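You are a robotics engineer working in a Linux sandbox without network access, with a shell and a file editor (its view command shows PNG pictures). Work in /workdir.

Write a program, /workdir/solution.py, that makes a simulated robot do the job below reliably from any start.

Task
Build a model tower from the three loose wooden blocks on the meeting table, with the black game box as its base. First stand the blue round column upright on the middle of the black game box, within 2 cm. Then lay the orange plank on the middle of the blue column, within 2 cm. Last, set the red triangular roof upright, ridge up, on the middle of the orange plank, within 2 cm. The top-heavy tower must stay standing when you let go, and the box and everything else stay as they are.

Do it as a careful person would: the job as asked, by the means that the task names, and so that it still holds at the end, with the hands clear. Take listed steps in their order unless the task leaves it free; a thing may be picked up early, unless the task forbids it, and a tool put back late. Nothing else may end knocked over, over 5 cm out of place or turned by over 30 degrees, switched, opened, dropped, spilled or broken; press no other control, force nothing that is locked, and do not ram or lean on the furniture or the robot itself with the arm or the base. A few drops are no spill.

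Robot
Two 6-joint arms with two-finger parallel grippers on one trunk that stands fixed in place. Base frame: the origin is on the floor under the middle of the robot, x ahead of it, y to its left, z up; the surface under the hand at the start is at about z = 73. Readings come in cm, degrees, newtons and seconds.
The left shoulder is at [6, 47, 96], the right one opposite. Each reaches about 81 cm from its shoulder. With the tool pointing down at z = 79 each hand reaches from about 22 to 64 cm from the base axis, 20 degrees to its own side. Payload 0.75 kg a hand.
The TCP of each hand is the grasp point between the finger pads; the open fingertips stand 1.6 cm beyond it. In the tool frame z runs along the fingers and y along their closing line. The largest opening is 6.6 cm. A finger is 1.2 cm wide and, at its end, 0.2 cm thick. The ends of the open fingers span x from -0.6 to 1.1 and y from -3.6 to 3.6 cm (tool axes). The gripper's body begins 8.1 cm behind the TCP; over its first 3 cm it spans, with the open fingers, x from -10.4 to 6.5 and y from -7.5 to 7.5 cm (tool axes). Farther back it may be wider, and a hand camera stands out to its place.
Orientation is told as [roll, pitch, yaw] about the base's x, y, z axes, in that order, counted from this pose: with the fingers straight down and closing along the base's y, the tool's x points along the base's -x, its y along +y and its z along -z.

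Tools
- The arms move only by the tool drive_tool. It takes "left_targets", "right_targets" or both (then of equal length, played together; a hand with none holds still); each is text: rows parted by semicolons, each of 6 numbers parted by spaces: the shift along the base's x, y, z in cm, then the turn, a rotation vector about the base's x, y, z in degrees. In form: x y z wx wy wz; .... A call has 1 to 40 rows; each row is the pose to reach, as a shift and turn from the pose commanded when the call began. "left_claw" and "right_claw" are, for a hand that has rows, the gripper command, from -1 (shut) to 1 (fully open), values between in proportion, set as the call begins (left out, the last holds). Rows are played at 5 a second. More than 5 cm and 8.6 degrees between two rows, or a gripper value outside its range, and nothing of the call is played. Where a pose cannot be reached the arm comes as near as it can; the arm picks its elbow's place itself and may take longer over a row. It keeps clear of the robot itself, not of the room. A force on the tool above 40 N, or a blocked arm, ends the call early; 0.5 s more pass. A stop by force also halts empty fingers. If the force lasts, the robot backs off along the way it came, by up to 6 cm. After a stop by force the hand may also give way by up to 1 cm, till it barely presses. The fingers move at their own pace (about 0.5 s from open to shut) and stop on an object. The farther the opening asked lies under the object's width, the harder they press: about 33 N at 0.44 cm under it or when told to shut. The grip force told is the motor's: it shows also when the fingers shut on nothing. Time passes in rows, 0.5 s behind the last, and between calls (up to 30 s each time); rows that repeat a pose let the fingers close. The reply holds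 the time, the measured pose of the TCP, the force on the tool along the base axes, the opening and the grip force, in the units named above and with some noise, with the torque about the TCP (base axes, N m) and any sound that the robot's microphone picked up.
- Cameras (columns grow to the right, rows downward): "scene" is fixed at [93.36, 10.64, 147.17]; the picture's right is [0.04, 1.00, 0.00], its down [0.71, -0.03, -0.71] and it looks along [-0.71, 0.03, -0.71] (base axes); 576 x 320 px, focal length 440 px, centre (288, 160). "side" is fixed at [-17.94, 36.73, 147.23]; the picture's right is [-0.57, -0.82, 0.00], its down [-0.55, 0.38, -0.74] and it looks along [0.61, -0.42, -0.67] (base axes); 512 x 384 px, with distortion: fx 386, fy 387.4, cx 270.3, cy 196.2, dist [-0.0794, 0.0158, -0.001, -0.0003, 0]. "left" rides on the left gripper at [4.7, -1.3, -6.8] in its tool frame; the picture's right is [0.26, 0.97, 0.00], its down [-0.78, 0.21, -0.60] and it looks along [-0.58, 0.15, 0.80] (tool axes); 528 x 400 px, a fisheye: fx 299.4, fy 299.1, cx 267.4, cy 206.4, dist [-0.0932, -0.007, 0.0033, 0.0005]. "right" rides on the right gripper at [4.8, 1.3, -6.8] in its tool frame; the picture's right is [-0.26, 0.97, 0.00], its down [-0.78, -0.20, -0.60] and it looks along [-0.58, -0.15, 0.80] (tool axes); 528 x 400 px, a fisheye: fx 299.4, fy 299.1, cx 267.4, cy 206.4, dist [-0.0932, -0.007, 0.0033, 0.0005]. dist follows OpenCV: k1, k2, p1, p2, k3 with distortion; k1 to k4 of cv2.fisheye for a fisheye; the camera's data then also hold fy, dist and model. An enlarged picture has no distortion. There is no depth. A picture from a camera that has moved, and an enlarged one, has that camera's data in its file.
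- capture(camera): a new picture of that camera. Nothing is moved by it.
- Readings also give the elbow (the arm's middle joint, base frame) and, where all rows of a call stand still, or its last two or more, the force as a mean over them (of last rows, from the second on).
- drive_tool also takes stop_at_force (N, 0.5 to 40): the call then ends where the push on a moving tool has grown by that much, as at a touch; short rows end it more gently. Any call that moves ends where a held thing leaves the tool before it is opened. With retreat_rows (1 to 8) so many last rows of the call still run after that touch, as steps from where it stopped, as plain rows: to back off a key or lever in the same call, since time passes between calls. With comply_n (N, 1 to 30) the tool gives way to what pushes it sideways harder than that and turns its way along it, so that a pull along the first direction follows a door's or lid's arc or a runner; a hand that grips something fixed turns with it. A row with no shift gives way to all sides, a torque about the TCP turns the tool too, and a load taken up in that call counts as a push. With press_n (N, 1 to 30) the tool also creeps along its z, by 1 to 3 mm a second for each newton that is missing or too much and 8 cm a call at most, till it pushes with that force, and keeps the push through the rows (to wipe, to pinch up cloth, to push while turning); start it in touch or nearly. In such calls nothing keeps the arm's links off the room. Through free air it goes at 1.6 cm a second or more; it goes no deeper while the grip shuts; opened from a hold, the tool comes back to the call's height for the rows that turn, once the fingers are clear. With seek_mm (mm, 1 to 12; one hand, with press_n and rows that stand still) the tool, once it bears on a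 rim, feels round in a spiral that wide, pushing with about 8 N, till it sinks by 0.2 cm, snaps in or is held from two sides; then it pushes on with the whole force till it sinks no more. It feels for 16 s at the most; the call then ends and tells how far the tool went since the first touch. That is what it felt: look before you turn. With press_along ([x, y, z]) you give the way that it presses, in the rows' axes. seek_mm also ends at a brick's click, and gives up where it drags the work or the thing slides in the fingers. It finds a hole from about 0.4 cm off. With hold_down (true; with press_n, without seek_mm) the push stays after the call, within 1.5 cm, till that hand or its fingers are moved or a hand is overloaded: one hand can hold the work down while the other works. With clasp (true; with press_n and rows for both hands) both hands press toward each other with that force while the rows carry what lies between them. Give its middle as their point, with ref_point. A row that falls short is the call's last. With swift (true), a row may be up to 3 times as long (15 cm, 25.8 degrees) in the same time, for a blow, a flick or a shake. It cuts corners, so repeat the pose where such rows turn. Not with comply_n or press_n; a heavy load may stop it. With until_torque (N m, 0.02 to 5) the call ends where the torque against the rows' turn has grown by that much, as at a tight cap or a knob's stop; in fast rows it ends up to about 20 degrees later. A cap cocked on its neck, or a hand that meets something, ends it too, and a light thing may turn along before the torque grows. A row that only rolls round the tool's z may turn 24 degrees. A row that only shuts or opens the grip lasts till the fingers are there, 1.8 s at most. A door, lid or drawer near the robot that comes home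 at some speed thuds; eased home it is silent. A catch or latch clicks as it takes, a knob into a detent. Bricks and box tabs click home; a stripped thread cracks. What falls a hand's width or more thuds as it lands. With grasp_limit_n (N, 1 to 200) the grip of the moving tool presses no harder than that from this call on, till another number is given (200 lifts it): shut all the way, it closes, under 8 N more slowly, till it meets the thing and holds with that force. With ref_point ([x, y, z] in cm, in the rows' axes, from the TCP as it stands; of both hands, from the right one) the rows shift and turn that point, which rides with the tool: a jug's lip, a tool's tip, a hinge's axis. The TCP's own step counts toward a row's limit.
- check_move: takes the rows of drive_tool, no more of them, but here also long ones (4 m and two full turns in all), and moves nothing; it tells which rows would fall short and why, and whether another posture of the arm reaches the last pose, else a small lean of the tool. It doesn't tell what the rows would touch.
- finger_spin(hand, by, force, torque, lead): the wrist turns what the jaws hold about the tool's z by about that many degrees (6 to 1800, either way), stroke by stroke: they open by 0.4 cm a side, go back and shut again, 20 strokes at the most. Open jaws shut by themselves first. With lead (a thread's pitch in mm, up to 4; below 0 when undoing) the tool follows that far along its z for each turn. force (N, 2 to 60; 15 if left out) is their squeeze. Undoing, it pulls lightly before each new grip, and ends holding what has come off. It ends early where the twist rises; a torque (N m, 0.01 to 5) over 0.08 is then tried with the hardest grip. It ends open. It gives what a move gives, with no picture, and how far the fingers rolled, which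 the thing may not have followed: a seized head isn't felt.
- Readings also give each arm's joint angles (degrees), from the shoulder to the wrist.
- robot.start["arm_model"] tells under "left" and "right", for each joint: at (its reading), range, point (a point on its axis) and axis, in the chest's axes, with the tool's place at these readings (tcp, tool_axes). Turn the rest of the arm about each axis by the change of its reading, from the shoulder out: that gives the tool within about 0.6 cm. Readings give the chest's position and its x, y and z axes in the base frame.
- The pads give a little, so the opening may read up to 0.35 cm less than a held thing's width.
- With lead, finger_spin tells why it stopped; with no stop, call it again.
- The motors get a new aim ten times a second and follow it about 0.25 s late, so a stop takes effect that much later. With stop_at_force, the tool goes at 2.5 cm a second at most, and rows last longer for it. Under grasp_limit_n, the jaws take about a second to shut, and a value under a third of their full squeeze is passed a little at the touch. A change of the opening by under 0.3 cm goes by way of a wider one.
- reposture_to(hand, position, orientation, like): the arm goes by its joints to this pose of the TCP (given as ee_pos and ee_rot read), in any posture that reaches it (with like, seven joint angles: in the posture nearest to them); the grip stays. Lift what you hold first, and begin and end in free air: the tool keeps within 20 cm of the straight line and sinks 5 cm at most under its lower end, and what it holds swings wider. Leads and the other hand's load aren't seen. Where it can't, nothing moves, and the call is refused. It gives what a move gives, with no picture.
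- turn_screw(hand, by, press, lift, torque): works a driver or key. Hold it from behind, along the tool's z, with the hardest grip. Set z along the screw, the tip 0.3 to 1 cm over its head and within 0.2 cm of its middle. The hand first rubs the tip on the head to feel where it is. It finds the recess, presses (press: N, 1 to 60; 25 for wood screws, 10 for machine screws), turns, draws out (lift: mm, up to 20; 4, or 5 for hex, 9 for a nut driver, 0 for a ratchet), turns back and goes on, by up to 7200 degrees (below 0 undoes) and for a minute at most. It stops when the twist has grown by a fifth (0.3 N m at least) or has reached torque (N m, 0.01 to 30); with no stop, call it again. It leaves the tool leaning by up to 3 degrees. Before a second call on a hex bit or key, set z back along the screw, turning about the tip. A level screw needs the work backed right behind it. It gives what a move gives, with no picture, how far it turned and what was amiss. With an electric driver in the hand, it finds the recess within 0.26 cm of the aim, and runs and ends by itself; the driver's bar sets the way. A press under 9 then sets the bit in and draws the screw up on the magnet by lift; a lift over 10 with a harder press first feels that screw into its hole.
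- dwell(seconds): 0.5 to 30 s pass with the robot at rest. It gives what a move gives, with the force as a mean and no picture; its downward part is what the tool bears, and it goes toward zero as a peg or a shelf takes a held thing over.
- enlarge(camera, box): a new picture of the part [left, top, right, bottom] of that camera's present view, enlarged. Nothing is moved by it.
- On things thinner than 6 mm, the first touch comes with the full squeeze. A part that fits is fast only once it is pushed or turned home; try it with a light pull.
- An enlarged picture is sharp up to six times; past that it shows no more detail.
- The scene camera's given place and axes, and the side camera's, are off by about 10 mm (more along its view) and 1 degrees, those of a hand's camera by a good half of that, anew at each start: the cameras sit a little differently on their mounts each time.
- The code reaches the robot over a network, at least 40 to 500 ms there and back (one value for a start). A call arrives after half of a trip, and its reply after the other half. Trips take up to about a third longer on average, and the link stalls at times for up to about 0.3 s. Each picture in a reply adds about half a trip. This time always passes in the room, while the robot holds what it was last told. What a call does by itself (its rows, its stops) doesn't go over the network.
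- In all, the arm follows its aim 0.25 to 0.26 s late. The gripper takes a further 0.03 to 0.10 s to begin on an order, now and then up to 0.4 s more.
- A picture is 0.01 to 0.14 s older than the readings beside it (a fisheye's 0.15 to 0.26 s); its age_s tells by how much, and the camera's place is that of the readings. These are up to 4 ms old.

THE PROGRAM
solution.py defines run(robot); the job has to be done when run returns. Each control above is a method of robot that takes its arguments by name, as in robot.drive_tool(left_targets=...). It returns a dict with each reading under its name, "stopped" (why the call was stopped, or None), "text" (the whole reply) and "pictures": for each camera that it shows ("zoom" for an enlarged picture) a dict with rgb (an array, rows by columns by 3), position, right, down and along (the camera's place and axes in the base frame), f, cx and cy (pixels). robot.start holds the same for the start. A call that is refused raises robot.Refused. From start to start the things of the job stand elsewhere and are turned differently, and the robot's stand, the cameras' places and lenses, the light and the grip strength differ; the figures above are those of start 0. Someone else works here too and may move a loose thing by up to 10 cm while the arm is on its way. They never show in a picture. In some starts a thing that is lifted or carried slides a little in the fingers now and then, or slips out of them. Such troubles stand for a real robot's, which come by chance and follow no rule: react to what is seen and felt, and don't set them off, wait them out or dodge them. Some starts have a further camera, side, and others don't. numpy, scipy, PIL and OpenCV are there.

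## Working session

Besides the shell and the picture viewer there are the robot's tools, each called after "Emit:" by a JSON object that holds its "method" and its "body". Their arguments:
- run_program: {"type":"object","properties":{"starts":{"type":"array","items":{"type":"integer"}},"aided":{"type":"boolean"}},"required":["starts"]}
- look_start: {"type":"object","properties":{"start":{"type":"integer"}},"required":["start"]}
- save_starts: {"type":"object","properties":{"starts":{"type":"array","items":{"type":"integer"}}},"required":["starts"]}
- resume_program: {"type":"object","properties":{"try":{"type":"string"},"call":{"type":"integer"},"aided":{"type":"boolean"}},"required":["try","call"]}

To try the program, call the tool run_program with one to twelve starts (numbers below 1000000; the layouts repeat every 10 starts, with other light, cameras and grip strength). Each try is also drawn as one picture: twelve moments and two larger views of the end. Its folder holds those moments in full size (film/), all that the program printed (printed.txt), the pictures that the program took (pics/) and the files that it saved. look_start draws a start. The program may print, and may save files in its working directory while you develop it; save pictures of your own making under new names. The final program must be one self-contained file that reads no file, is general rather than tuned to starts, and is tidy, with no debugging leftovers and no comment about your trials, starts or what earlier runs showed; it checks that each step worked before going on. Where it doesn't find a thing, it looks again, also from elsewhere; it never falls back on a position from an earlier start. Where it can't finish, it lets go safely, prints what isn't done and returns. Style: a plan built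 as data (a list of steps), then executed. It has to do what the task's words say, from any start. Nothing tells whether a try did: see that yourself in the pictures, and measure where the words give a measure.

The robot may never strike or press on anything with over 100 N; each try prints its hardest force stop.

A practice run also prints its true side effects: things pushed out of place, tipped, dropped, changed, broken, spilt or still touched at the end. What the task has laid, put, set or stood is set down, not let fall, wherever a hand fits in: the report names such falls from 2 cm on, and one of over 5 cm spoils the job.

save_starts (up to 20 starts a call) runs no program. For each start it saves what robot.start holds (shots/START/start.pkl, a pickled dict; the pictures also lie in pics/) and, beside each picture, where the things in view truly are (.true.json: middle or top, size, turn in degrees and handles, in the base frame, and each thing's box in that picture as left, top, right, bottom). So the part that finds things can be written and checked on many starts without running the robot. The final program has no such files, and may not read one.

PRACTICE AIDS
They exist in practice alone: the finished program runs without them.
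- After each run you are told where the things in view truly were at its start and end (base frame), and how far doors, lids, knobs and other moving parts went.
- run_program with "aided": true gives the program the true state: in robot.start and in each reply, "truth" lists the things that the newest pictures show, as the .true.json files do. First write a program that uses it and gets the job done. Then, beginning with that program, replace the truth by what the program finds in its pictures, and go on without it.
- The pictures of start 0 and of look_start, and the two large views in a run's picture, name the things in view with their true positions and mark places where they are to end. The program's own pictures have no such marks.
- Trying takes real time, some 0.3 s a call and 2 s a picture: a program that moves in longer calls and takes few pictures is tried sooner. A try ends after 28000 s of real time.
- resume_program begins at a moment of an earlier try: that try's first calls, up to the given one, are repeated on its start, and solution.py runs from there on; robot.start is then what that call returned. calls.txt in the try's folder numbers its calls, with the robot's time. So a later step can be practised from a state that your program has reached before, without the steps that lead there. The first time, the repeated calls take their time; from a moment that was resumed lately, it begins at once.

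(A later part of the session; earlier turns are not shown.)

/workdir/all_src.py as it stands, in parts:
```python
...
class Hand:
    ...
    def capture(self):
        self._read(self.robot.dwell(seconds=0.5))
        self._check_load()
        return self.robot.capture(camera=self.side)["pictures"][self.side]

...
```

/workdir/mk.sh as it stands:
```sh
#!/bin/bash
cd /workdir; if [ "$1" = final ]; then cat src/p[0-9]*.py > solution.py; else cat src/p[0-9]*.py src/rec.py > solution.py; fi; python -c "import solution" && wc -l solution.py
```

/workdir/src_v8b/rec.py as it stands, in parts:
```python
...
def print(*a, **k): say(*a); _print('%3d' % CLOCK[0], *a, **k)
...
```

View /workdir/view/a.png

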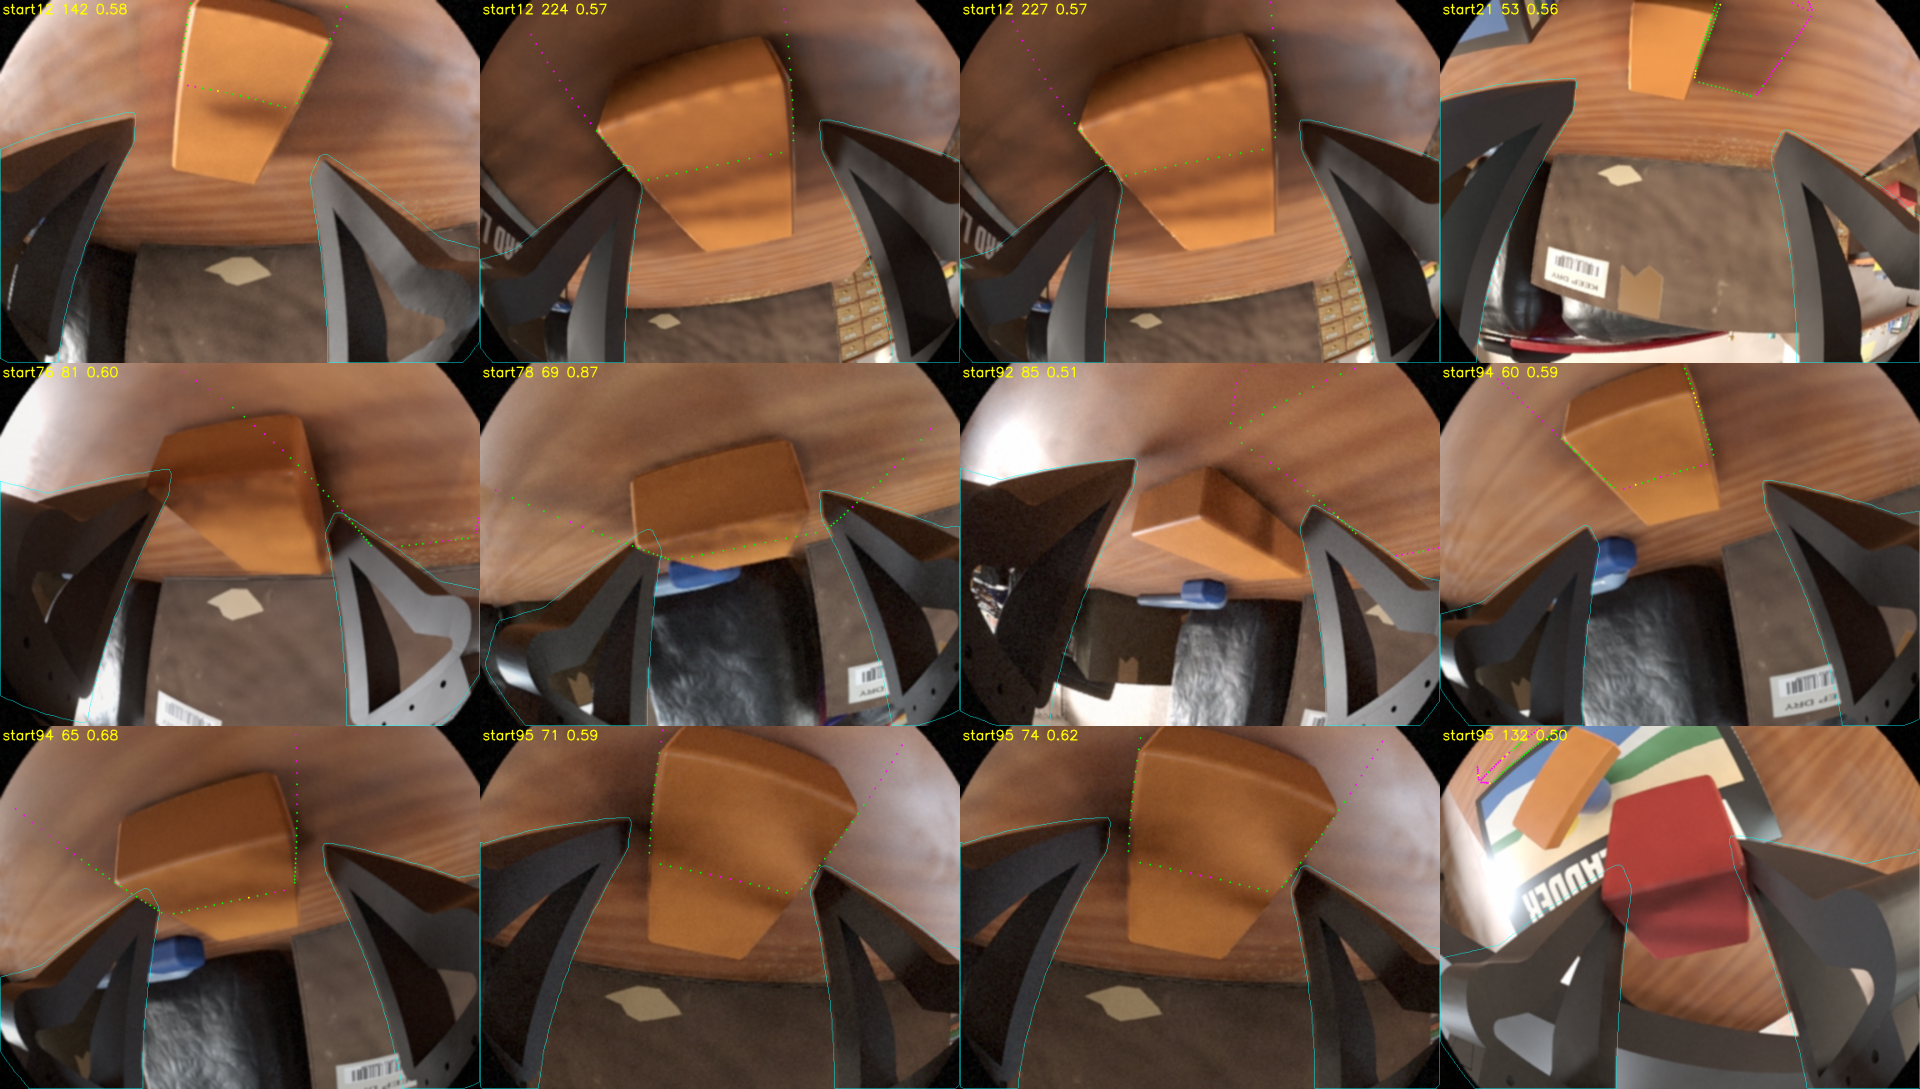

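```bash
cd /workdir; ./mk.sh
```

```text
1909 solution.py
```

Emit:
{"method": "run_program", "body": {"starts": [170,171,172,173,174,175,176,177,178,179,182,192]}}

```text
start 170: the program ran to its end; ended at 195 s after 144 calls; force stops 0; side effects: none; picture: runs/043_start170/film.png
truly, at the start (base frame, cm): toy column middle [42.4, 24.5, 75.5], turned 152.0 degrees; game box middle [44.4, 1.1, 75.0], turned 140.0 degrees; toy plank middle [49.8, 18.3, 74.0], turned -135.0 degrees; toy roof middle [26.0, -12.6, 74.7], turned -135.0 degrees; torn carton front flap middle [54.7, 61.5, 96.6], turned to 100.0 degrees (shut 0.0, open 130.0)
truly, at the end (base frame, cm): toy column middle [44.5, 1.0, 79.5], turned -108.0 degrees; game box middle [44.4, 1.1, 75.0], turned 140.0 degrees; toy plank middle [44.5, 0.9, 83.0], turned 148.0 degrees; toy roof middle [44.5, 0.8, 85.7], turned 28.0 degrees; torn carton front flap middle [54.7, 61.5, 96.6], turned to 100.0 degrees (shut 0.0, open 130.0)
truly, parts that move: torn carton front flap turns from 0 (shut) to 130 (open) degrees: 100 at the start, 100 to 100 on the way, 100 at the end

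start 171: the program ran to its end; ended at 271 s after 210 calls; force stops 0; side effects: none; picture: runs/043_start171/film.png
truly, at the start (base frame, cm): toy column middle [43.4, 6.8, 75.5], turned -172.0 degrees; game box middle [52.3, -6.1, 75.0], turned -135.0 degrees; toy plank middle [52.6, 17.1, 74.0], turned -135.0 degrees; toy roof middle [25.5, -14.7, 74.7], turned -135.0 degrees
truly, at the end (base frame, cm): toy column middle [52.4, -6.2, 79.5], turned 173.0 degrees; game box middle [52.3, -6.1, 75.0], turned -135.0 degrees; toy plank middle [52.1, -6.3, 83.0], turned -125.0 degrees; toy roof middle [52.1, -6.2, 85.7], turned 54.0 degrees; torn carton front flap middle [54.7, 61.5, 96.6], turned to 100.0 degrees (shut 0.0, open 130.0)
truly, parts that move: torn carton front flap turns from 0 (shut) to 130 (open) degrees: 100 at the start, 100 to 100 on the way, 100 at the end

start 172: the program ran to its end; ended at 260 s after 202 calls; force stops 0; side effects: none; picture: runs/043_start172/film.png
truly, at the start (base frame, cm): toy column middle [52.5, 4.0, 75.5], turned -135.0 degrees; game box middle [49.5, -12.0, 75.0], turned 132.0 degrees; toy plank middle [55.2, 13.2, 74.0], turned -135.0 degrees; toy roof middle [28.8, -15.8, 74.7], turned -135.0 degrees
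truly, at the end (base frame, cm): toy column middle [49.8, -11.7, 79.5], turned -102.0 degrees; game box middle [49.5, -12.0, 75.0], turned 132.0 degrees; toy plank middle [49.8, -11.7, 83.0], turned 82.0 degrees; toy roof middle [49.7, -11.7, 85.7], turned 80.0 degrees; torn carton front flap middle [51.2, 58.0, 96.6], turned to 100.0 degrees (shut 0.0, open 130.0)
truly, parts that move: torn carton front flap turns from 0 (shut) to 130 (open) degrees: 100 at the start, 100 to 100 on the way, 100 at the end

start 173: the program ran to its end; ended at 340 s after 248 calls; force stops 0; side effects: none; picture: runs/043_start173/film.png
truly, at the start (base frame, cm): toy column middle [43.9, 34.0, 75.5], turned 121.0 degrees; game box middle [51.3, 0.1, 75.0], turned -31.0 degrees; toy plank middle [59.9, 18.7, 74.0], turned -135.0 degrees; toy roof middle [25.0, -10.3, 74.7], turned -135.0 degrees; torn carton front flap middle [54.8, 61.5, 96.6], turned to 100.0 degrees (shut 0.0, open 130.0)
truly, at the end (base frame, cm): toy column middle [51.5, 0.1, 79.5], turned -13.0 degrees; game box middle [51.3, 0.1, 75.0], turned -31.0 degrees; toy plank middle [51.4, 0.1, 83.0], turned 138.0 degrees; toy roof middle [51.5, 0.1, 85.7], turned -42.0 degrees; torn carton front flap middle [54.8, 61.5, 96.6], turned to 100.0 degrees (shut 0.0, open 130.0)
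truly, parts that move: torn carton front flap turns from 0 (shut) to 130 (open) degrees: 100 at the start, 100 to 100 on the way, 100 at the end
 75 Trouble: the blue column is no longer where it was put.

start 174: the program ran to its end; ended at 209 s after 157 calls; force stops 0; side effects: none; picture: runs/043_start174/film.png
truly, at the start (base frame, cm): toy column middle [46.4, 7.5, 75.5], turned 27.0 degrees; game box middle [42.2, -18.9, 75.0], turned 94.0 degrees; toy plank middle [67.3, -20.8, 74.0], turned -180.0 degrees; toy roof middle [24.4, -19.4, 74.7], turned -180.0 degrees; game box middle [39.9, -66.8, 80.7], turned -81.0 degrees; game box middle [39.3, -64.3, 75.6], turned -77.0 degrees; snorkel middle [83.8, -40.1, 74.2], turned 107.0 degrees
truly, at the end (base frame, cm): toy column middle [42.3, -18.9, 79.5], turned 92.0 degrees; game box middle [42.2, -18.9, 75.0], turned 94.0 degrees; toy plank middle [42.4, -18.6, 83.0], turned 164.0 degrees; toy roof middle [42.5, -18.7, 85.7], turned -16.0 degrees; game box middle [39.9, -66.8, 80.7], turned -81.0 degrees; game box middle [39.3, -64.3, 75.6], turned -77.0 degrees

start 175: the program ran to its end; ended at 318 s after 253 calls; force stops 0; side effects: block tipped; picture: runs/043_start175/film.png
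truly, at the start (base frame, cm): toy column middle [42.2, 23.0, 75.5], turned 50.0 degrees; game box middle [36.2, 6.5, 75.0], turned 127.0 degrees; toy plank middle [55.2, 18.5, 74.0], turned -135.0 degrees; toy roof middle [25.7, -17.3, 74.7], turned -135.0 degrees; torn carton front flap middle [51.2, 58.0, 96.6], turned to 100.0 degrees (shut 0.0, open 130.0); bag of wetsuits middle [69.2, 48.5, 91.3], turned -118.0 degrees; torn carton middle [69.2, 48.5, 83.0], turned -118.0 degrees; swim fin middle [81.3, 35.3, 108.4], turned -52.0 degrees; torn carton left flap middle [78.9, 66.9, 96.0], turned to 110.0 degrees (shut 0.0, open 130.0)
truly, at the end (base frame, cm): toy column middle [36.3, 6.4, 79.5], turned -19.0 degrees; game box middle [36.2, 6.5, 75.0], turned 127.0 degrees; toy plank middle [36.3, 6.3, 83.0], turned 158.0 degrees; toy roof middle [36.4, 6.2, 85.7], turned 27.0 degrees; torn carton front flap middle [51.2, 58.0, 96.6], turned to 100.0 degrees (shut 0.0, open 130.0)
truly, parts that move: torn carton front flap turns from 0 (shut) to 130 (open) degrees: 100 at the start, 100 to 100 on the way, 100 at the end; torn carton left flap turns from 0 (shut) to 130 (open) degrees: 110 at the start, 110 to 110 on the way, 110 at the end
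 24 Trouble: the blue column is no longer between the fingers.
192 Trouble: the red roof is no longer between the fingers.

start 176: the program ran to its end; ended at 217 s after 150 calls; force stops 0; side effects: none; picture: runs/043_start176/film.png
truly, at the start (base frame, cm): toy column middle [50.3, 21.8, 75.5], turned 86.0 degrees; game box middle [51.8, -3.8, 75.0], turned -56.0 degrees; toy plank middle [63.6, 18.2, 74.0], turned -135.0 degrees; toy roof middle [29.0, -17.8, 74.7], turned -135.0 degrees; torn carton front flap middle [61.8, 54.5, 96.6], turned to 100.0 degrees (shut 0.0, open 130.0)
truly, at the end (base frame, cm): toy column middle [51.6, -3.7, 79.5], turned 10.0 degrees; game box middle [51.8, -3.8, 75.0], turned -56.0 degrees; toy plank middle [51.5, -3.7, 83.0], turned 134.0 degrees; toy roof middle [51.9, -3.8, 85.7], turned -6.0 degrees; torn carton front flap middle [61.8, 54.5, 96.6], turned to 100.0 degrees (shut 0.0, open 130.0)
truly, parts that move: torn carton front flap turns from 0 (shut) to 130 (open) degrees: 100 at the start, 100 to 100 on the way, 100 at the end

start 177: the program ran to its end; ended at 273 s after 177 calls; force stops 0; side effects: none; picture: runs/043_start177/film.png
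truly, at the start (base frame, cm): toy column middle [50.3, 32.6, 75.5], turned 63.0 degrees; game box middle [51.8, 4.6, 75.0], turned 14.0 degrees; toy plank middle [42.6, 33.4, 74.0], turned -135.0 degrees; toy roof middle [21.5, -3.0, 74.7], turned -135.0 degrees; torn carton front flap middle [54.8, 61.5, 96.6], turned to 100.0 degrees (shut 0.0, open 130.0)
truly, at the end (base frame, cm): toy column middle [51.8, 4.6, 79.5], turned 22.0 degrees; game box middle [51.8, 4.6, 75.0], turned 14.0 degrees; toy plank middle [51.8, 4.6, 83.0], turned 144.0 degrees; toy roof middle [51.9, 4.4, 85.7], turned -37.0 degrees; torn carton front flap middle [54.8, 61.5, 96.6], turned to 100.0 degrees (shut 0.0, open 130.0)
truly, parts that move: torn carton front flap turns from 0 (shut) to 130 (open) degrees: 100 at the start, 100 to 100 on the way, 100 at the end
 15 Trouble: the blue column is not where it was seen.

start 178: the program ran to its end; ended at 310 s after 201 calls; force stops 0; side effects: none; picture: runs/043_start178/film.png
truly, at the start (base frame, cm): toy column middle [45.2, 5.9, 75.5], turned 13.0 degrees; game box middle [45.3, -14.7, 75.0], turned 72.0 degrees; toy plank middle [67.2, -14.5, 74.0], turned -180.0 degrees; toy roof middle [22.4, -20.9, 74.7], turned -180.0 degrees; game box middle [39.9, -56.8, 80.7], turned -81.0 degrees; game box middle [39.3, -54.3, 75.6], turned -77.0 degrees
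truly, at the end (base frame, cm): toy column middle [45.2, -14.7, 79.5], turned 46.0 degrees; game box middle [45.3, -14.7, 75.0], turned 73.0 degrees; toy plank middle [45.0, -14.7, 83.0], turned -68.0 degrees; toy roof middle [45.0, -14.6, 85.7], turned 112.0 degrees; game box middle [39.9, -56.8, 80.7], turned -81.0 degrees; game box middle [39.3, -54.3, 75.6], turned -77.0 degrees
 17 Trouble: the blue column is not where it was seen.
 90 Trouble: the right arm was stopped: stopped in row 3 (right hand): the held thing left the tool; the commanded pose is now the measured one.

start 179: the program ran to its end; ended at 229 s after 153 calls; force stops 0; side effects: none; picture: runs/043_start179/film.png
truly, at the start (base frame, cm): toy column middle [39.6, 25.6, 75.5], turned 147.0 degrees; game box middle [41.3, -9.2, 75.0], turned -135.0 degrees; toy plank middle [47.7, 14.5, 74.0], turned -135.0 degrees; toy roof middle [29.8, -31.0, 74.7], turned -135.0 degrees; torn carton front flap middle [51.2, 50.9, 96.6], turned to 100.0 degrees (shut 0.0, open 130.0); bag of wetsuits middle [69.2, 41.4, 91.3], turned -118.0 degrees; torn carton middle [69.2, 41.4, 83.0], turned -118.0 degrees
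truly, at the end (base frame, cm): toy column middle [41.4, -9.1, 79.5], turned 33.0 degrees; game box middle [41.3, -9.2, 75.0], turned -135.0 degrees; toy plank middle [41.5, -9.1, 83.0], turned 117.0 degrees; toy roof middle [41.7, -9.2, 85.7], turned 116.0 degrees; torn carton front flap middle [51.2, 50.9, 96.6], turned to 100.0 degrees (shut 0.0, open 130.0)
truly, parts that move: torn carton front flap turns from 0 (shut) to 130 (open) degrees: 100 at the start, 100 to 100 on the way, 100 at the end

start 182: the program ran to its end; ended at 341 s after 237 calls; force stops 0; side effects: none; picture: runs/043_start182/film.png
truly, at the start (base frame, cm): toy column middle [52.5, 4.0, 75.5], turned -135.0 degrees; game box middle [49.5, -12.0, 75.0], turned 132.0 degrees; toy plank middle [55.2, 13.2, 74.0], turned -135.0 degrees; toy roof middle [28.8, -15.8, 74.7], turned -135.0 degrees
truly, at the end (base frame, cm): toy column middle [49.6, -12.3, 79.5], turned -139.0 degrees; game box middle [49.5, -12.0, 75.0], turned 132.0 degrees; toy plank middle [49.5, -12.2, 83.0], turned 72.0 degrees; toy roof middle [49.4, -12.1, 85.7], turned 71.0 degrees; torn carton front flap middle [51.2, 58.0, 96.6], turned to 100.0 degrees (shut 0.0, open 130.0)
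truly, parts that move: torn carton front flap turns from 0 (shut) to 130 (open) degrees: 100 at the start, 100 to 100 on the way, 100 at the end
 15 Trouble: the blue column is not where it was seen.

start 192: the program ran to its end; ended at 208 s after 163 calls; force stops 0; side effects: none; picture: runs/043_start192/film.png
truly, at the start (base frame, cm): toy column middle [52.5, 4.0, 75.5], turned -135.0 degrees; game box middle [49.5, -12.0, 75.0], turned 132.0 degrees; toy plank middle [55.2, 13.2, 74.0], turned -135.0 degrees; toy roof middle [28.8, -15.8, 74.7], turned -135.0 degrees
truly, at the end (base frame, cm): toy column middle [44.3, -5.4, 79.5], turned -92.0 degrees; game box middle [44.2, -5.4, 75.0], turned 132.0 degrees; toy plank middle [44.3, -5.3, 83.0], turned 123.0 degrees; toy roof middle [44.4, -5.3, 85.7], turned 102.0 degrees; torn carton front flap middle [51.2, 58.0, 96.6], turned to 100.0 degrees (shut 0.0, open 130.0)
truly, parts that move: torn carton front flap turns from 0 (shut) to 130 (open) degrees: 100 at the start, 100 to 100 on the way, 100 at the end
 28 The box has been moved.
 29 Trouble: the blue column could not be brought onto its place.
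```

```bash
cd /workdir; cut -c1-200 runs/043_start175/dbg.txt | grep -v eased | head -120; ls runs/043_start175 runs/043_start175/film
```

```text
  0 survey {'me box': ([35.8, 6.8, 77.0], 129, 0), 'd roof': ([25.8, -17.2, 73.0], 45, 0), ' plank': ([55.0, 19.1, 73.0], 45, 0), 'column': ([41.5, 23.6, 73.0], 0, 0)} cpu 26
  0 LEG carry blue column left cost 0.0 along 0 skew 0 [41.5 23.6 75.5] yaw -0 lean -0 d 42.8 q [ -0.  46. -33.  46.] 
  0   route r worst 0.1 top 101
  1   route l worst 12.0 top 102
  4    look l lid 114/124 114/124 115/126. roll -3.0 off [-0.6  0.2  0.1] [-0.6  0.7 -0. ] sd 0.38 
  4      inspect blue column True credit 0.85 shown 1.00 pinch [-1.99  0.46 13.27] 
 15    look l lid  roll -3.0 off [-0.6  0.2  0.1] [-0.5  0.6 -0. ] sd 0.57 
 15      inspect blue column True credit 0.78 shown 1.00 pinch [-0.04  0.04  5.42] 
 20    look l lid  roll -2.9 off [-0.6  0.2  0. ] [-0.6  0.4  0. ] sd 0.56 
 20      inspect blue column True credit 0.87 shown 1.00 pinch [0.   0.07 2.43] 
 21    shut 3.42
 23    look l lid  roll -2.9 off [-0.5  0.3  0. ] [-0.7  0.2  0. ] sd 0.52 load [0.9, 0.9] max 0.90 of 2 w 3.42 mid [0.35 0.   1.01] 
 23   place [35.8  6.8 79.4] yaw -1 lean 0 d 50.4 q [  0.  61. -52.  39.]
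 23   route l worst 0.0 top 83
 24 Trouble: the blue column is no longer between the fingers.
 25   route l worst 0.0 top 101
 32 survey {'me box': ([35.8, 6.8, 77.0], 129, 0), 'd roof': ([25.8, -17.2, 73.0], 45, 0), ' plank': ([55.0, 19.1, 73.0], 45, 0), 'column': ([49.0, 18.0, 74.8], 90, 90)} cpu 33
 32 LEG carry blue column left cost 9.0 along 0 skew 0 [49.  21.4 74.8] yaw -89 lean 22 d 43.4 q [-35.  29.  95.  42.] RELAY [57.5 12. ]
 32   route l worst 1.6 top 103
 35    look l lid 154/159 154/159 153/158. roll -3.2 off [-0.5  0.5  0.1] [-0.6 -0.4  0.1] sd 0.33 
 35      inspect blue column True credit 0.90 shown 1.00 pinch [-8.9   1.26  8.37] 
 45    look l lid 102/115 102/115 103/115. roll -3.1 off [-0.4  0.5  0.1] [-0.5 -0.6  0.1] sd 0.42 
 45      inspect blue column True credit 0.92 shown 1.00 pinch [-2.96 -0.15  3.47] 
 50    look l lid 93/123 93/123 92/124. roll -3.0 off [-0.4  0.6  0.1] [-0.3 -0.6  0.2] sd 0.43 
 50      inspect blue column True credit 0.90 shown 1.00 pinch [0.02 0.1  3.3 ] 
 51    shut 3.44
 53    look l lid 32/48 32/48 32/48. roll -3.0 off [-0.4  0.6  0.1] [-0.3 -0.7  0.2] sd 0.43 load [0.89, 0.95] max 0.95 of 2 w 3.44 mid [-0.38 -0.06  1.31] 
 53   place [59.2 12.  74.7] yaw -1 lean 23 d 55.2 q [  9.  39. -42.  22.]
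 53   route l worst 0.3 top 80
 56    look l lid  roll -3.1 off [-0.5  0.5  0.1] [-0.2 -0.  -0.1] sd 0.63 load [0.92, 0.91] max 0.92 of 2 w 3.44 mid [-0.38 -0.06  1.32] 
 63    look l lid  roll -3.1 off [-0.5  0.5  0.1] [-0.2 -0.  -0.1] sd 0.64 load [0.95, 0.95] max 0.95 of 2 w 3.44 mid [-0.38 -0.06  1.32] 
 66    look l lid  roll -3.1 off [-0.5  0.5  0.1] [-0.2 -0.  -0.1] sd 0.65 load [0.9, 0.9] max 0.90 of 2 w 3.44 mid [-0.38 -0.06  1.32] 
 69    touch_down True gap 0.51 moved [ 0.03 -0.1  -0.51 -0.09 -0.1  -0.04]
 73    look l lid  roll -3.1 off [-0.5  0.4  0.1] [-0.2  0.1 -0.1] sd 0.66 
 73      inspect blue column True credit 0.91 shown 1.00 pinch [-6.61  1.8  -3.08] 
 73   PUT [inf, inf, inf]
 73 LEG carry blue column left cost 2.1 along 0 skew 0 [59.7 11.9 74.8] yaw -0 lean 37 d 54.2 q [ 42.  36. -69.  22.] 
 73   route l worst 0.1 top 81
 76    look l lid  roll -3.1 off [-0.6  0.5  0.1] [-0.  0. -0.] sd 0.61 
 76      inspect blue column True credit 0.86 shown 1.00 pinch [-6.62  0.4  -3.94] 
 86    look l lid  roll -3.1 off [-0.6  0.4  0.1] [-0. -0. -0.] sd 0.60 
 86      inspect blue column True credit 0.89 shown 1.00 pinch [-2.93  0.    2.33] 
 92    look l lid  roll -3.1 off [-0.5  0.5  0.1] [-0.  -0.2 -0. ] sd 0.57 
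 92      inspect blue column True credit 0.88 shown 1.00 pinch [ 0.02 -0.11  2.33] 
 93    shut 3.42
 95    look l lid  roll -3.1 off [-0.6  0.5  0.1] [-0.  -0.2 -0. ] sd 0.53 load [0.97, 0.9] max 0.97 of 2 w 3.42 mid [ 0.18 -0.02  1.17] 
 95   place [35.8  6.8 79.7] yaw 39 lean -52 d 52.3 q [-50.  81. -53.  26.]
 95   route l worst 0.1 top 84
 99    look l lid 104/106 104/106 103/104. roll -2.4 off [-0.5  0.3  0.2] [-1.2 -0.1  1.3] sd 0.24 load [0.76, 0.96] max 0.96 of 2 w 3.40 mid [ 0.04 -0.07  1.32] 
106    look l lid 100/109 100/109 100/108. roll -2.2 off [-0.5  0.3  0.2] [-1.1 -0.2  1.3] sd 0.12 load [0.98, 0.98] max 0.98 of 2 w 3.40 mid [ 0.03 -0.07  1.32] 
109    look l lid 94/97 94/97 94/97. roll -2.2 off [-0.5  0.2  0.2] [-1.1 -0.3  1.4] sd 0.10 load [0.96, 0.96] max 0.96 of 2 w 3.40 mid [ 0.03 -0.07  1.32] 
112    touch_down True gap 0.57 moved [ 0.03 -0.06 -0.62 -0.05  0.1   0.07]
116    look l lid 222/228 222/228 222/227. roll -2.2 off [-0.6  0.4  0.2] [-1.  -0.3  1.3] sd 0.14 
116      inspect blue column True credit 0.90 shown 1.00 pinch [-5.42  0.19  9.29] 
116   PUT [0.04, inf, inf]
116 LEG carry orange plank left cost 0.8 along 0 skew 0 [55.  19.1 74.1] yaw 45 lean 23 d 54.9 q [ 25.  62. -95.  23.] 
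116   route l worst 0.3 top 86
119    look l lid  roll -3.2 off [-0.7  0.5  0. ] [-0.5  0.5  0. ] sd 0.58 
119      inspect orange plank True credit 0.94 shown 1.00 pinch [-4.13  0.5  10.04] 
132    look l lid  roll -3.1 off [-0.7  0.5  0.1] [-0.4  0.4  0. ] sd 0.58 
132      inspect orange plank True credit 0.93 shown 1.00 pinch [0.14 0.02 3.84] 
139    look l lid  roll -3.1 off [-0.7  0.5  0. ] [-0.3  0.3  0. ] sd 0.55 
139      inspect orange plank True credit 0.96 shown 1.00 pinch [ 0.05 -0.08  1.15] 
140    shut 3.89
142    look l lid  roll -3.1 off [-0.7  0.5  0.1] [-0.6  0.7  0. ] sd 0.51 load [0.89, 0.95] max 0.95 of 2 w 3.89 mid [ 0.42 -0.1   1.15] 
142   place [35.9  6.8 83.1] yaw -21 lean 22 d 44.5 q [ 20.  41. -51.  52.]
142   vantage [0.44 9.48 0.  ]
142   route l worst 0.4 top 87
145    look l lid 99/107 99/107 103/110. roll -3.6 off [-0.7  0.4  0.1] [-0.3  0.2 -0.1] sd 0.29 load [0.77, 0.79] max 0.82 of 76 w 3.89 mid [ 0.42 -0.11  1.13] 
145      inspect blue column True credit 0.83 shown 1.00 pinch [-7.6  -6.35 11.37] 
145   route l worst 0.0 top 88
148    look l lid 71/76 71/76 72/76. roll -3.5 off [-0.6  0.4  0.2] [-0.4  0.1 -0.1] sd 0.31 load [0.83, 0.83] max 0.84 of 76 w 3.89 mid [ 0.43 -0.11  1.11] 
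155    look l lid 66/67 67/67 66/67. roll -3.6 off [-0.6  0.3  0.2] [-0.3  0.  -0.1] sd 0.21 load [0.83, 0.82] max 0.83 of 76 w 3.89 mid [ 0.42 -0.11  1.12] 
158    look l lid 68/68 68/68 68/68. roll -3.6 off [-0.6  0.3  0.2] [-0.3  0.  -0.1] sd 0.18 load [0.87, 0.87] max 0.87 of 2 w 3.89 mid [ 0.42 -0.11  1.12] 
162    touch_down True gap 0.54 moved [ 0.07 -0.17 -0.57 -0.45 -0.34 -0.03]
166    look l lid 212/218 212/218 208/215. roll -3.4 off [-0.6  0.2  0.1] [-0.3 -0.  -0.1] sd 0.21 
166      inspect orange plank True credit 0.97 shown 1.00 pinch [-4.4   0.12  9.12] 
166   PUT [0.04, 0.17, inf]
166 LEG carry red roof right cost 3.0 along 0 skew 0 [ 25.8 -17.2  74.4] yaw 45 lean -22 d 44.1 q [ 4. 66.  7. 40.] 
166   route l worst 0.0 top 101
167   route r worst 0.0 top 104
170    look r lid 85/97 85/97 85/94. roll 2.6 off [-0.1  0.2 -0. ] [ 1.9  1.  -0.9] sd 0.47 
170      inspect red roof True credit 0.95 shown 1.00 pinch [ 1.9  -0.35 11.97] 
180    look r lid  roll 2.5 off [-0.2  0.3  0. ] [ 1.8  1.1 -0.8] sd 0.57 
180      inspect red roof True credit 0.91 shown 1.00 pinch [ 0.04 -0.21  4.36] 
188    look r lid  roll 2.4 off [-0.2  0.3 -0.1] [ 1.5  1.2 -0.8] sd 0.57 
188      inspect red roof True credit 0.93 shown 1.00 pinch [-0.02 -0.14  1.29] 
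189    shut 3.89
191    look r lid  roll 2.5 off [-0.2  0.3 -0.1] [ 1.2  1.4 -0.8] sd 0.53 load [0.86, 0.85] max 0.86 of 2 w 3.89 mid [0.32 0.01 1.27] 
191   place [35.9  6.6 85.3] yaw -151 lean -23 d 55.0 q [ -16.   57. -137.   34.]
191   vantage [ -0.82 -10.79   0.  ]
191   route r worst 0.5 top 89
192 Trouble: the red roof is no longer between the fingers.
193   route r worst 0.0 top 101
200 survey {'me box': ([35.8, 6.8, 77.0], 129, 0), 'column': ([35.8, 6.8, 77.0], -131, 0), 'd roof': ([26.8, -16.2, 73.0], 47, 0), ' plank': ([35.9, 6.6, 82.0], -21, 0)} cpu 66
200 LEG carry red roof right cost 3.0 along 0 skew 0 [ 26.8 -16.2  74.4] yaw 47 lean -22 d 45.5 q [ 3. 68.  6. 39.] 
200   route r worst 0.0 top 103
203    look r lid 80/95 80/95 80/95. roll 2.4 off [-0.1  0.2 -0. ] [ 1.9  1.  -0.9] sd 0.43 
203      inspect red roof True credit 0.84 shown 1.00 pinch [ 1.48 -0.09 11.27] 
212    look r lid  roll 2.3 off [-0.1  0.2  0.1] [ 1.7  1.2 -0.8] sd 0.54 
212      inspect red roof True credit 0.85 shown 1.00 pinch [-0.12 -0.1   4.26] 
220    look r lid  roll 2.3 off [-0.1  0.2 -0.1] [ 1.6  1.2 -0.8] sd 0.55 
220      inspect red roof True credit 0.93 shown 1.00 pinch [-0.16  0.05  1.27] 
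221    shut 3.89
223    look r lid  roll 2.3 off [-0.1  0.2 -0.1] [ 1.4  1.3 -0.8] sd 0.51 load [0.88, 0.9] max 0.90 of 2 w 3.89 mid [0.17 0.   1.14] 
223   place [36.1  6.7 85.3] yaw -151 lean -23 d 55.1 q [ -16.   56. -137.   34.]
223   vantage [ -0.86 -10.78   0.  ]
223   route r worst 0.5 top 89
227    look r lid 189/196 189/196 189/197. roll 4.2 off [-0.5  0.2  0. ] [1.4 1.4 0.7] sd 0.27 load [0.58, 0.9] max 0.90 of 2 w 3.89 mid [-0.01  0.01  1.49] 
227      inspect orange plank True credit 0.97 shown 1.00 pinch [  2.97 -10.53   7.49] 
227   route r worst 2.1 top 90
230    look r lid 216/220 216/220 215/219. roll 3.3 off [-0.6  0.3  0. ] [1.8 1.9 0.7] sd 0.29 load [0.92, 0.91] max 0.92 of 2 w 3.89 mid [-0.01  0.01  1.49] 
236    look r lid 214/220 214/220 214/220. roll 3.6 off [-0.6  0.3 -0. ] [1.6 1.7 0.7] sd 0.20 load [0.95, 0.95] max 0.95 of 2 w 3.89 mid [-0.01  0.01  1.49] 
242    touch_down True gap 0.66 moved [ 0.    0.1  -0.54  0.63 -0.33  0.09]
246    look r lid 270/274 270/274 271/274. roll 3.1 off [-0.6  0.3  0. ] [1.7 2.  0.7] sd 0.30 
246      inspect red roof True credit 0.87 shown 1.00 pinch [0.82 0.39 9.63] 
246   PUT [0.04, 0.17, 0.09]
246   route r worst 3.2 top 101
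253 survey {'me box': ([35.8, 6.8, 77.0], 129, 0), 'column': ([35.8, 6.8, 77.0], -131, 0), ' plank': ([35.9, 6.6, 82.0], -21, 0), 'd roof': ([36.0, 6.6, 84.0], -152, 0)} cpu 71
253 cpu 71 extra pics None
runs/043_start175:
calls.txt
dbg.txt
film
film.png
log.pkl
pics
printed.txt
solution.py

runs/043_start175/film:
00_0s.png
01_40s.png
02_59s.png
03_85s.png
04_102s.png
05_121s.png
06_145s.png
07_171s.png
08_203s.png
09_248s.png
10_296s.png
11_318s.png
```

View /workdir/runs/043_start175/film.png

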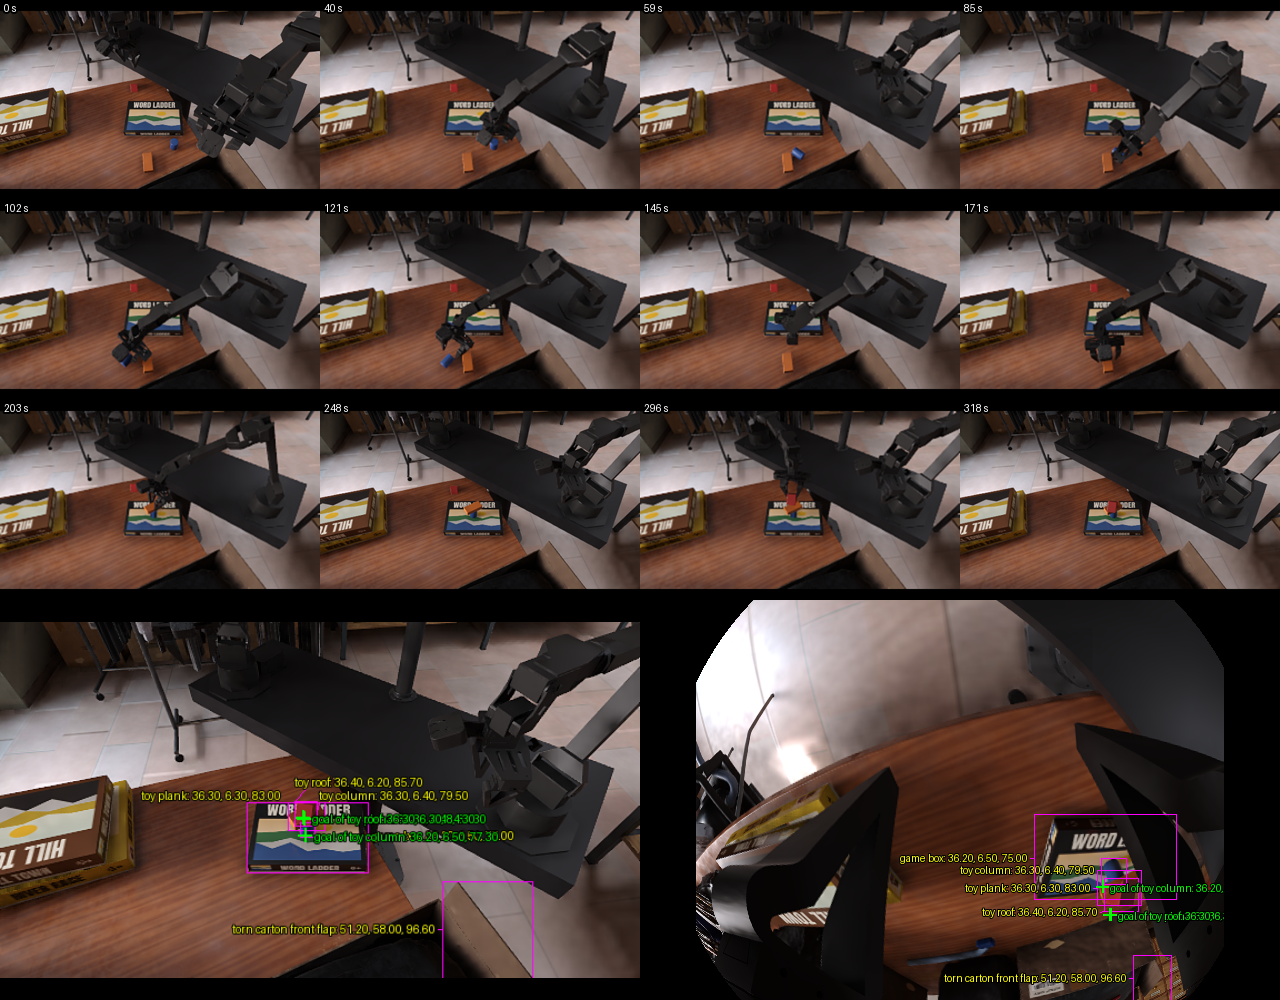

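```bash
cd /workdir; tail -5 runs/043_start175/calls.txt | cut -c1-150; cat > solution.py <<'E'
def run(robot):
    for t in robot.capture(camera="scene")["truth"]:
        if t["name"].startswith("toy"):
            print(t)
E
```

```text
249 316.0 s capture
250 317.1 s dwell
251 317.2 s capture
252 318.3 s dwell
253 318.4 s capture
```

Emit:
{"method": "resume_program", "body": {"try": "043_start175", "call": 246, "aided": true}}

```text
start 175: the program ran to its end; ended at 310 s after 1 calls; force stops 0; side effects: block tipped; picture: runs/044_start175/film.png
truly, at the start (base frame, cm): toy column middle [42.2, 23.0, 75.5], turned 50.0 degrees; game box middle [36.2, 6.5, 75.0], turned 127.0 degrees; toy plank middle [55.2, 18.5, 74.0], turned -135.0 degrees; toy roof middle [25.7, -17.3, 74.7], turned -135.0 degrees; torn carton front flap middle [51.2, 58.0, 96.6], turned to 100.0 degrees (shut 0.0, open 130.0); bag of wetsuits middle [69.2, 48.5, 91.3], turned -118.0 degrees; torn carton middle [69.2, 48.5, 83.0], turned -118.0 degrees; swim fin middle [81.3, 35.3, 108.4], turned -52.0 degrees; torn carton left flap middle [78.9, 66.9, 96.0], turned to 110.0 degrees (shut 0.0, open 130.0)
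truly, at the end (base frame, cm): toy column middle [36.3, 6.4, 79.5], turned -19.0 degrees; game box middle [36.2, 6.5, 75.0], turned 127.0 degrees; toy plank middle [36.3, 6.3, 83.0], turned 158.0 degrees; toy roof middle [36.4, 6.2, 85.7], turned 27.0 degrees; torn carton front flap middle [51.2, 58.0, 96.6], turned to 100.0 degrees (shut 0.0, open 130.0)
truly, parts that move: torn carton front flap turns from 0 (shut) to 130 (open) degrees: 100 at the start, 100 to 100 on the way, 100 at the end; torn carton left flap turns from 0 (shut) to 130 (open) degrees: 110 at the start, 110 to 110 on the way, 110 at the end
{'name': 'toy column', 'centre': [36.3, 6.4, 79.5], 'size': [3.6, 3.6, 5.0], 'yaw': -19.0, 'tilt': 180, 'foot_top_z': [77.0, 82.0]}
{'name': 'toy plank', 'centre': [36.3, 6.3, 83.0], 'size': [8.0, 4.0, 2.0], 'yaw': 158.0, 'tilt': 0, 'foot_top_z': [82.0, 84.0]}
{'name': 'toy roof', 'centre': [36.4, 6.2, 85.7], 'size': [7.0, 4.0, 3.5], 'yaw': 27.0, 'tilt': 0, 'foot_top_z': [84.0, 87.5]}
```

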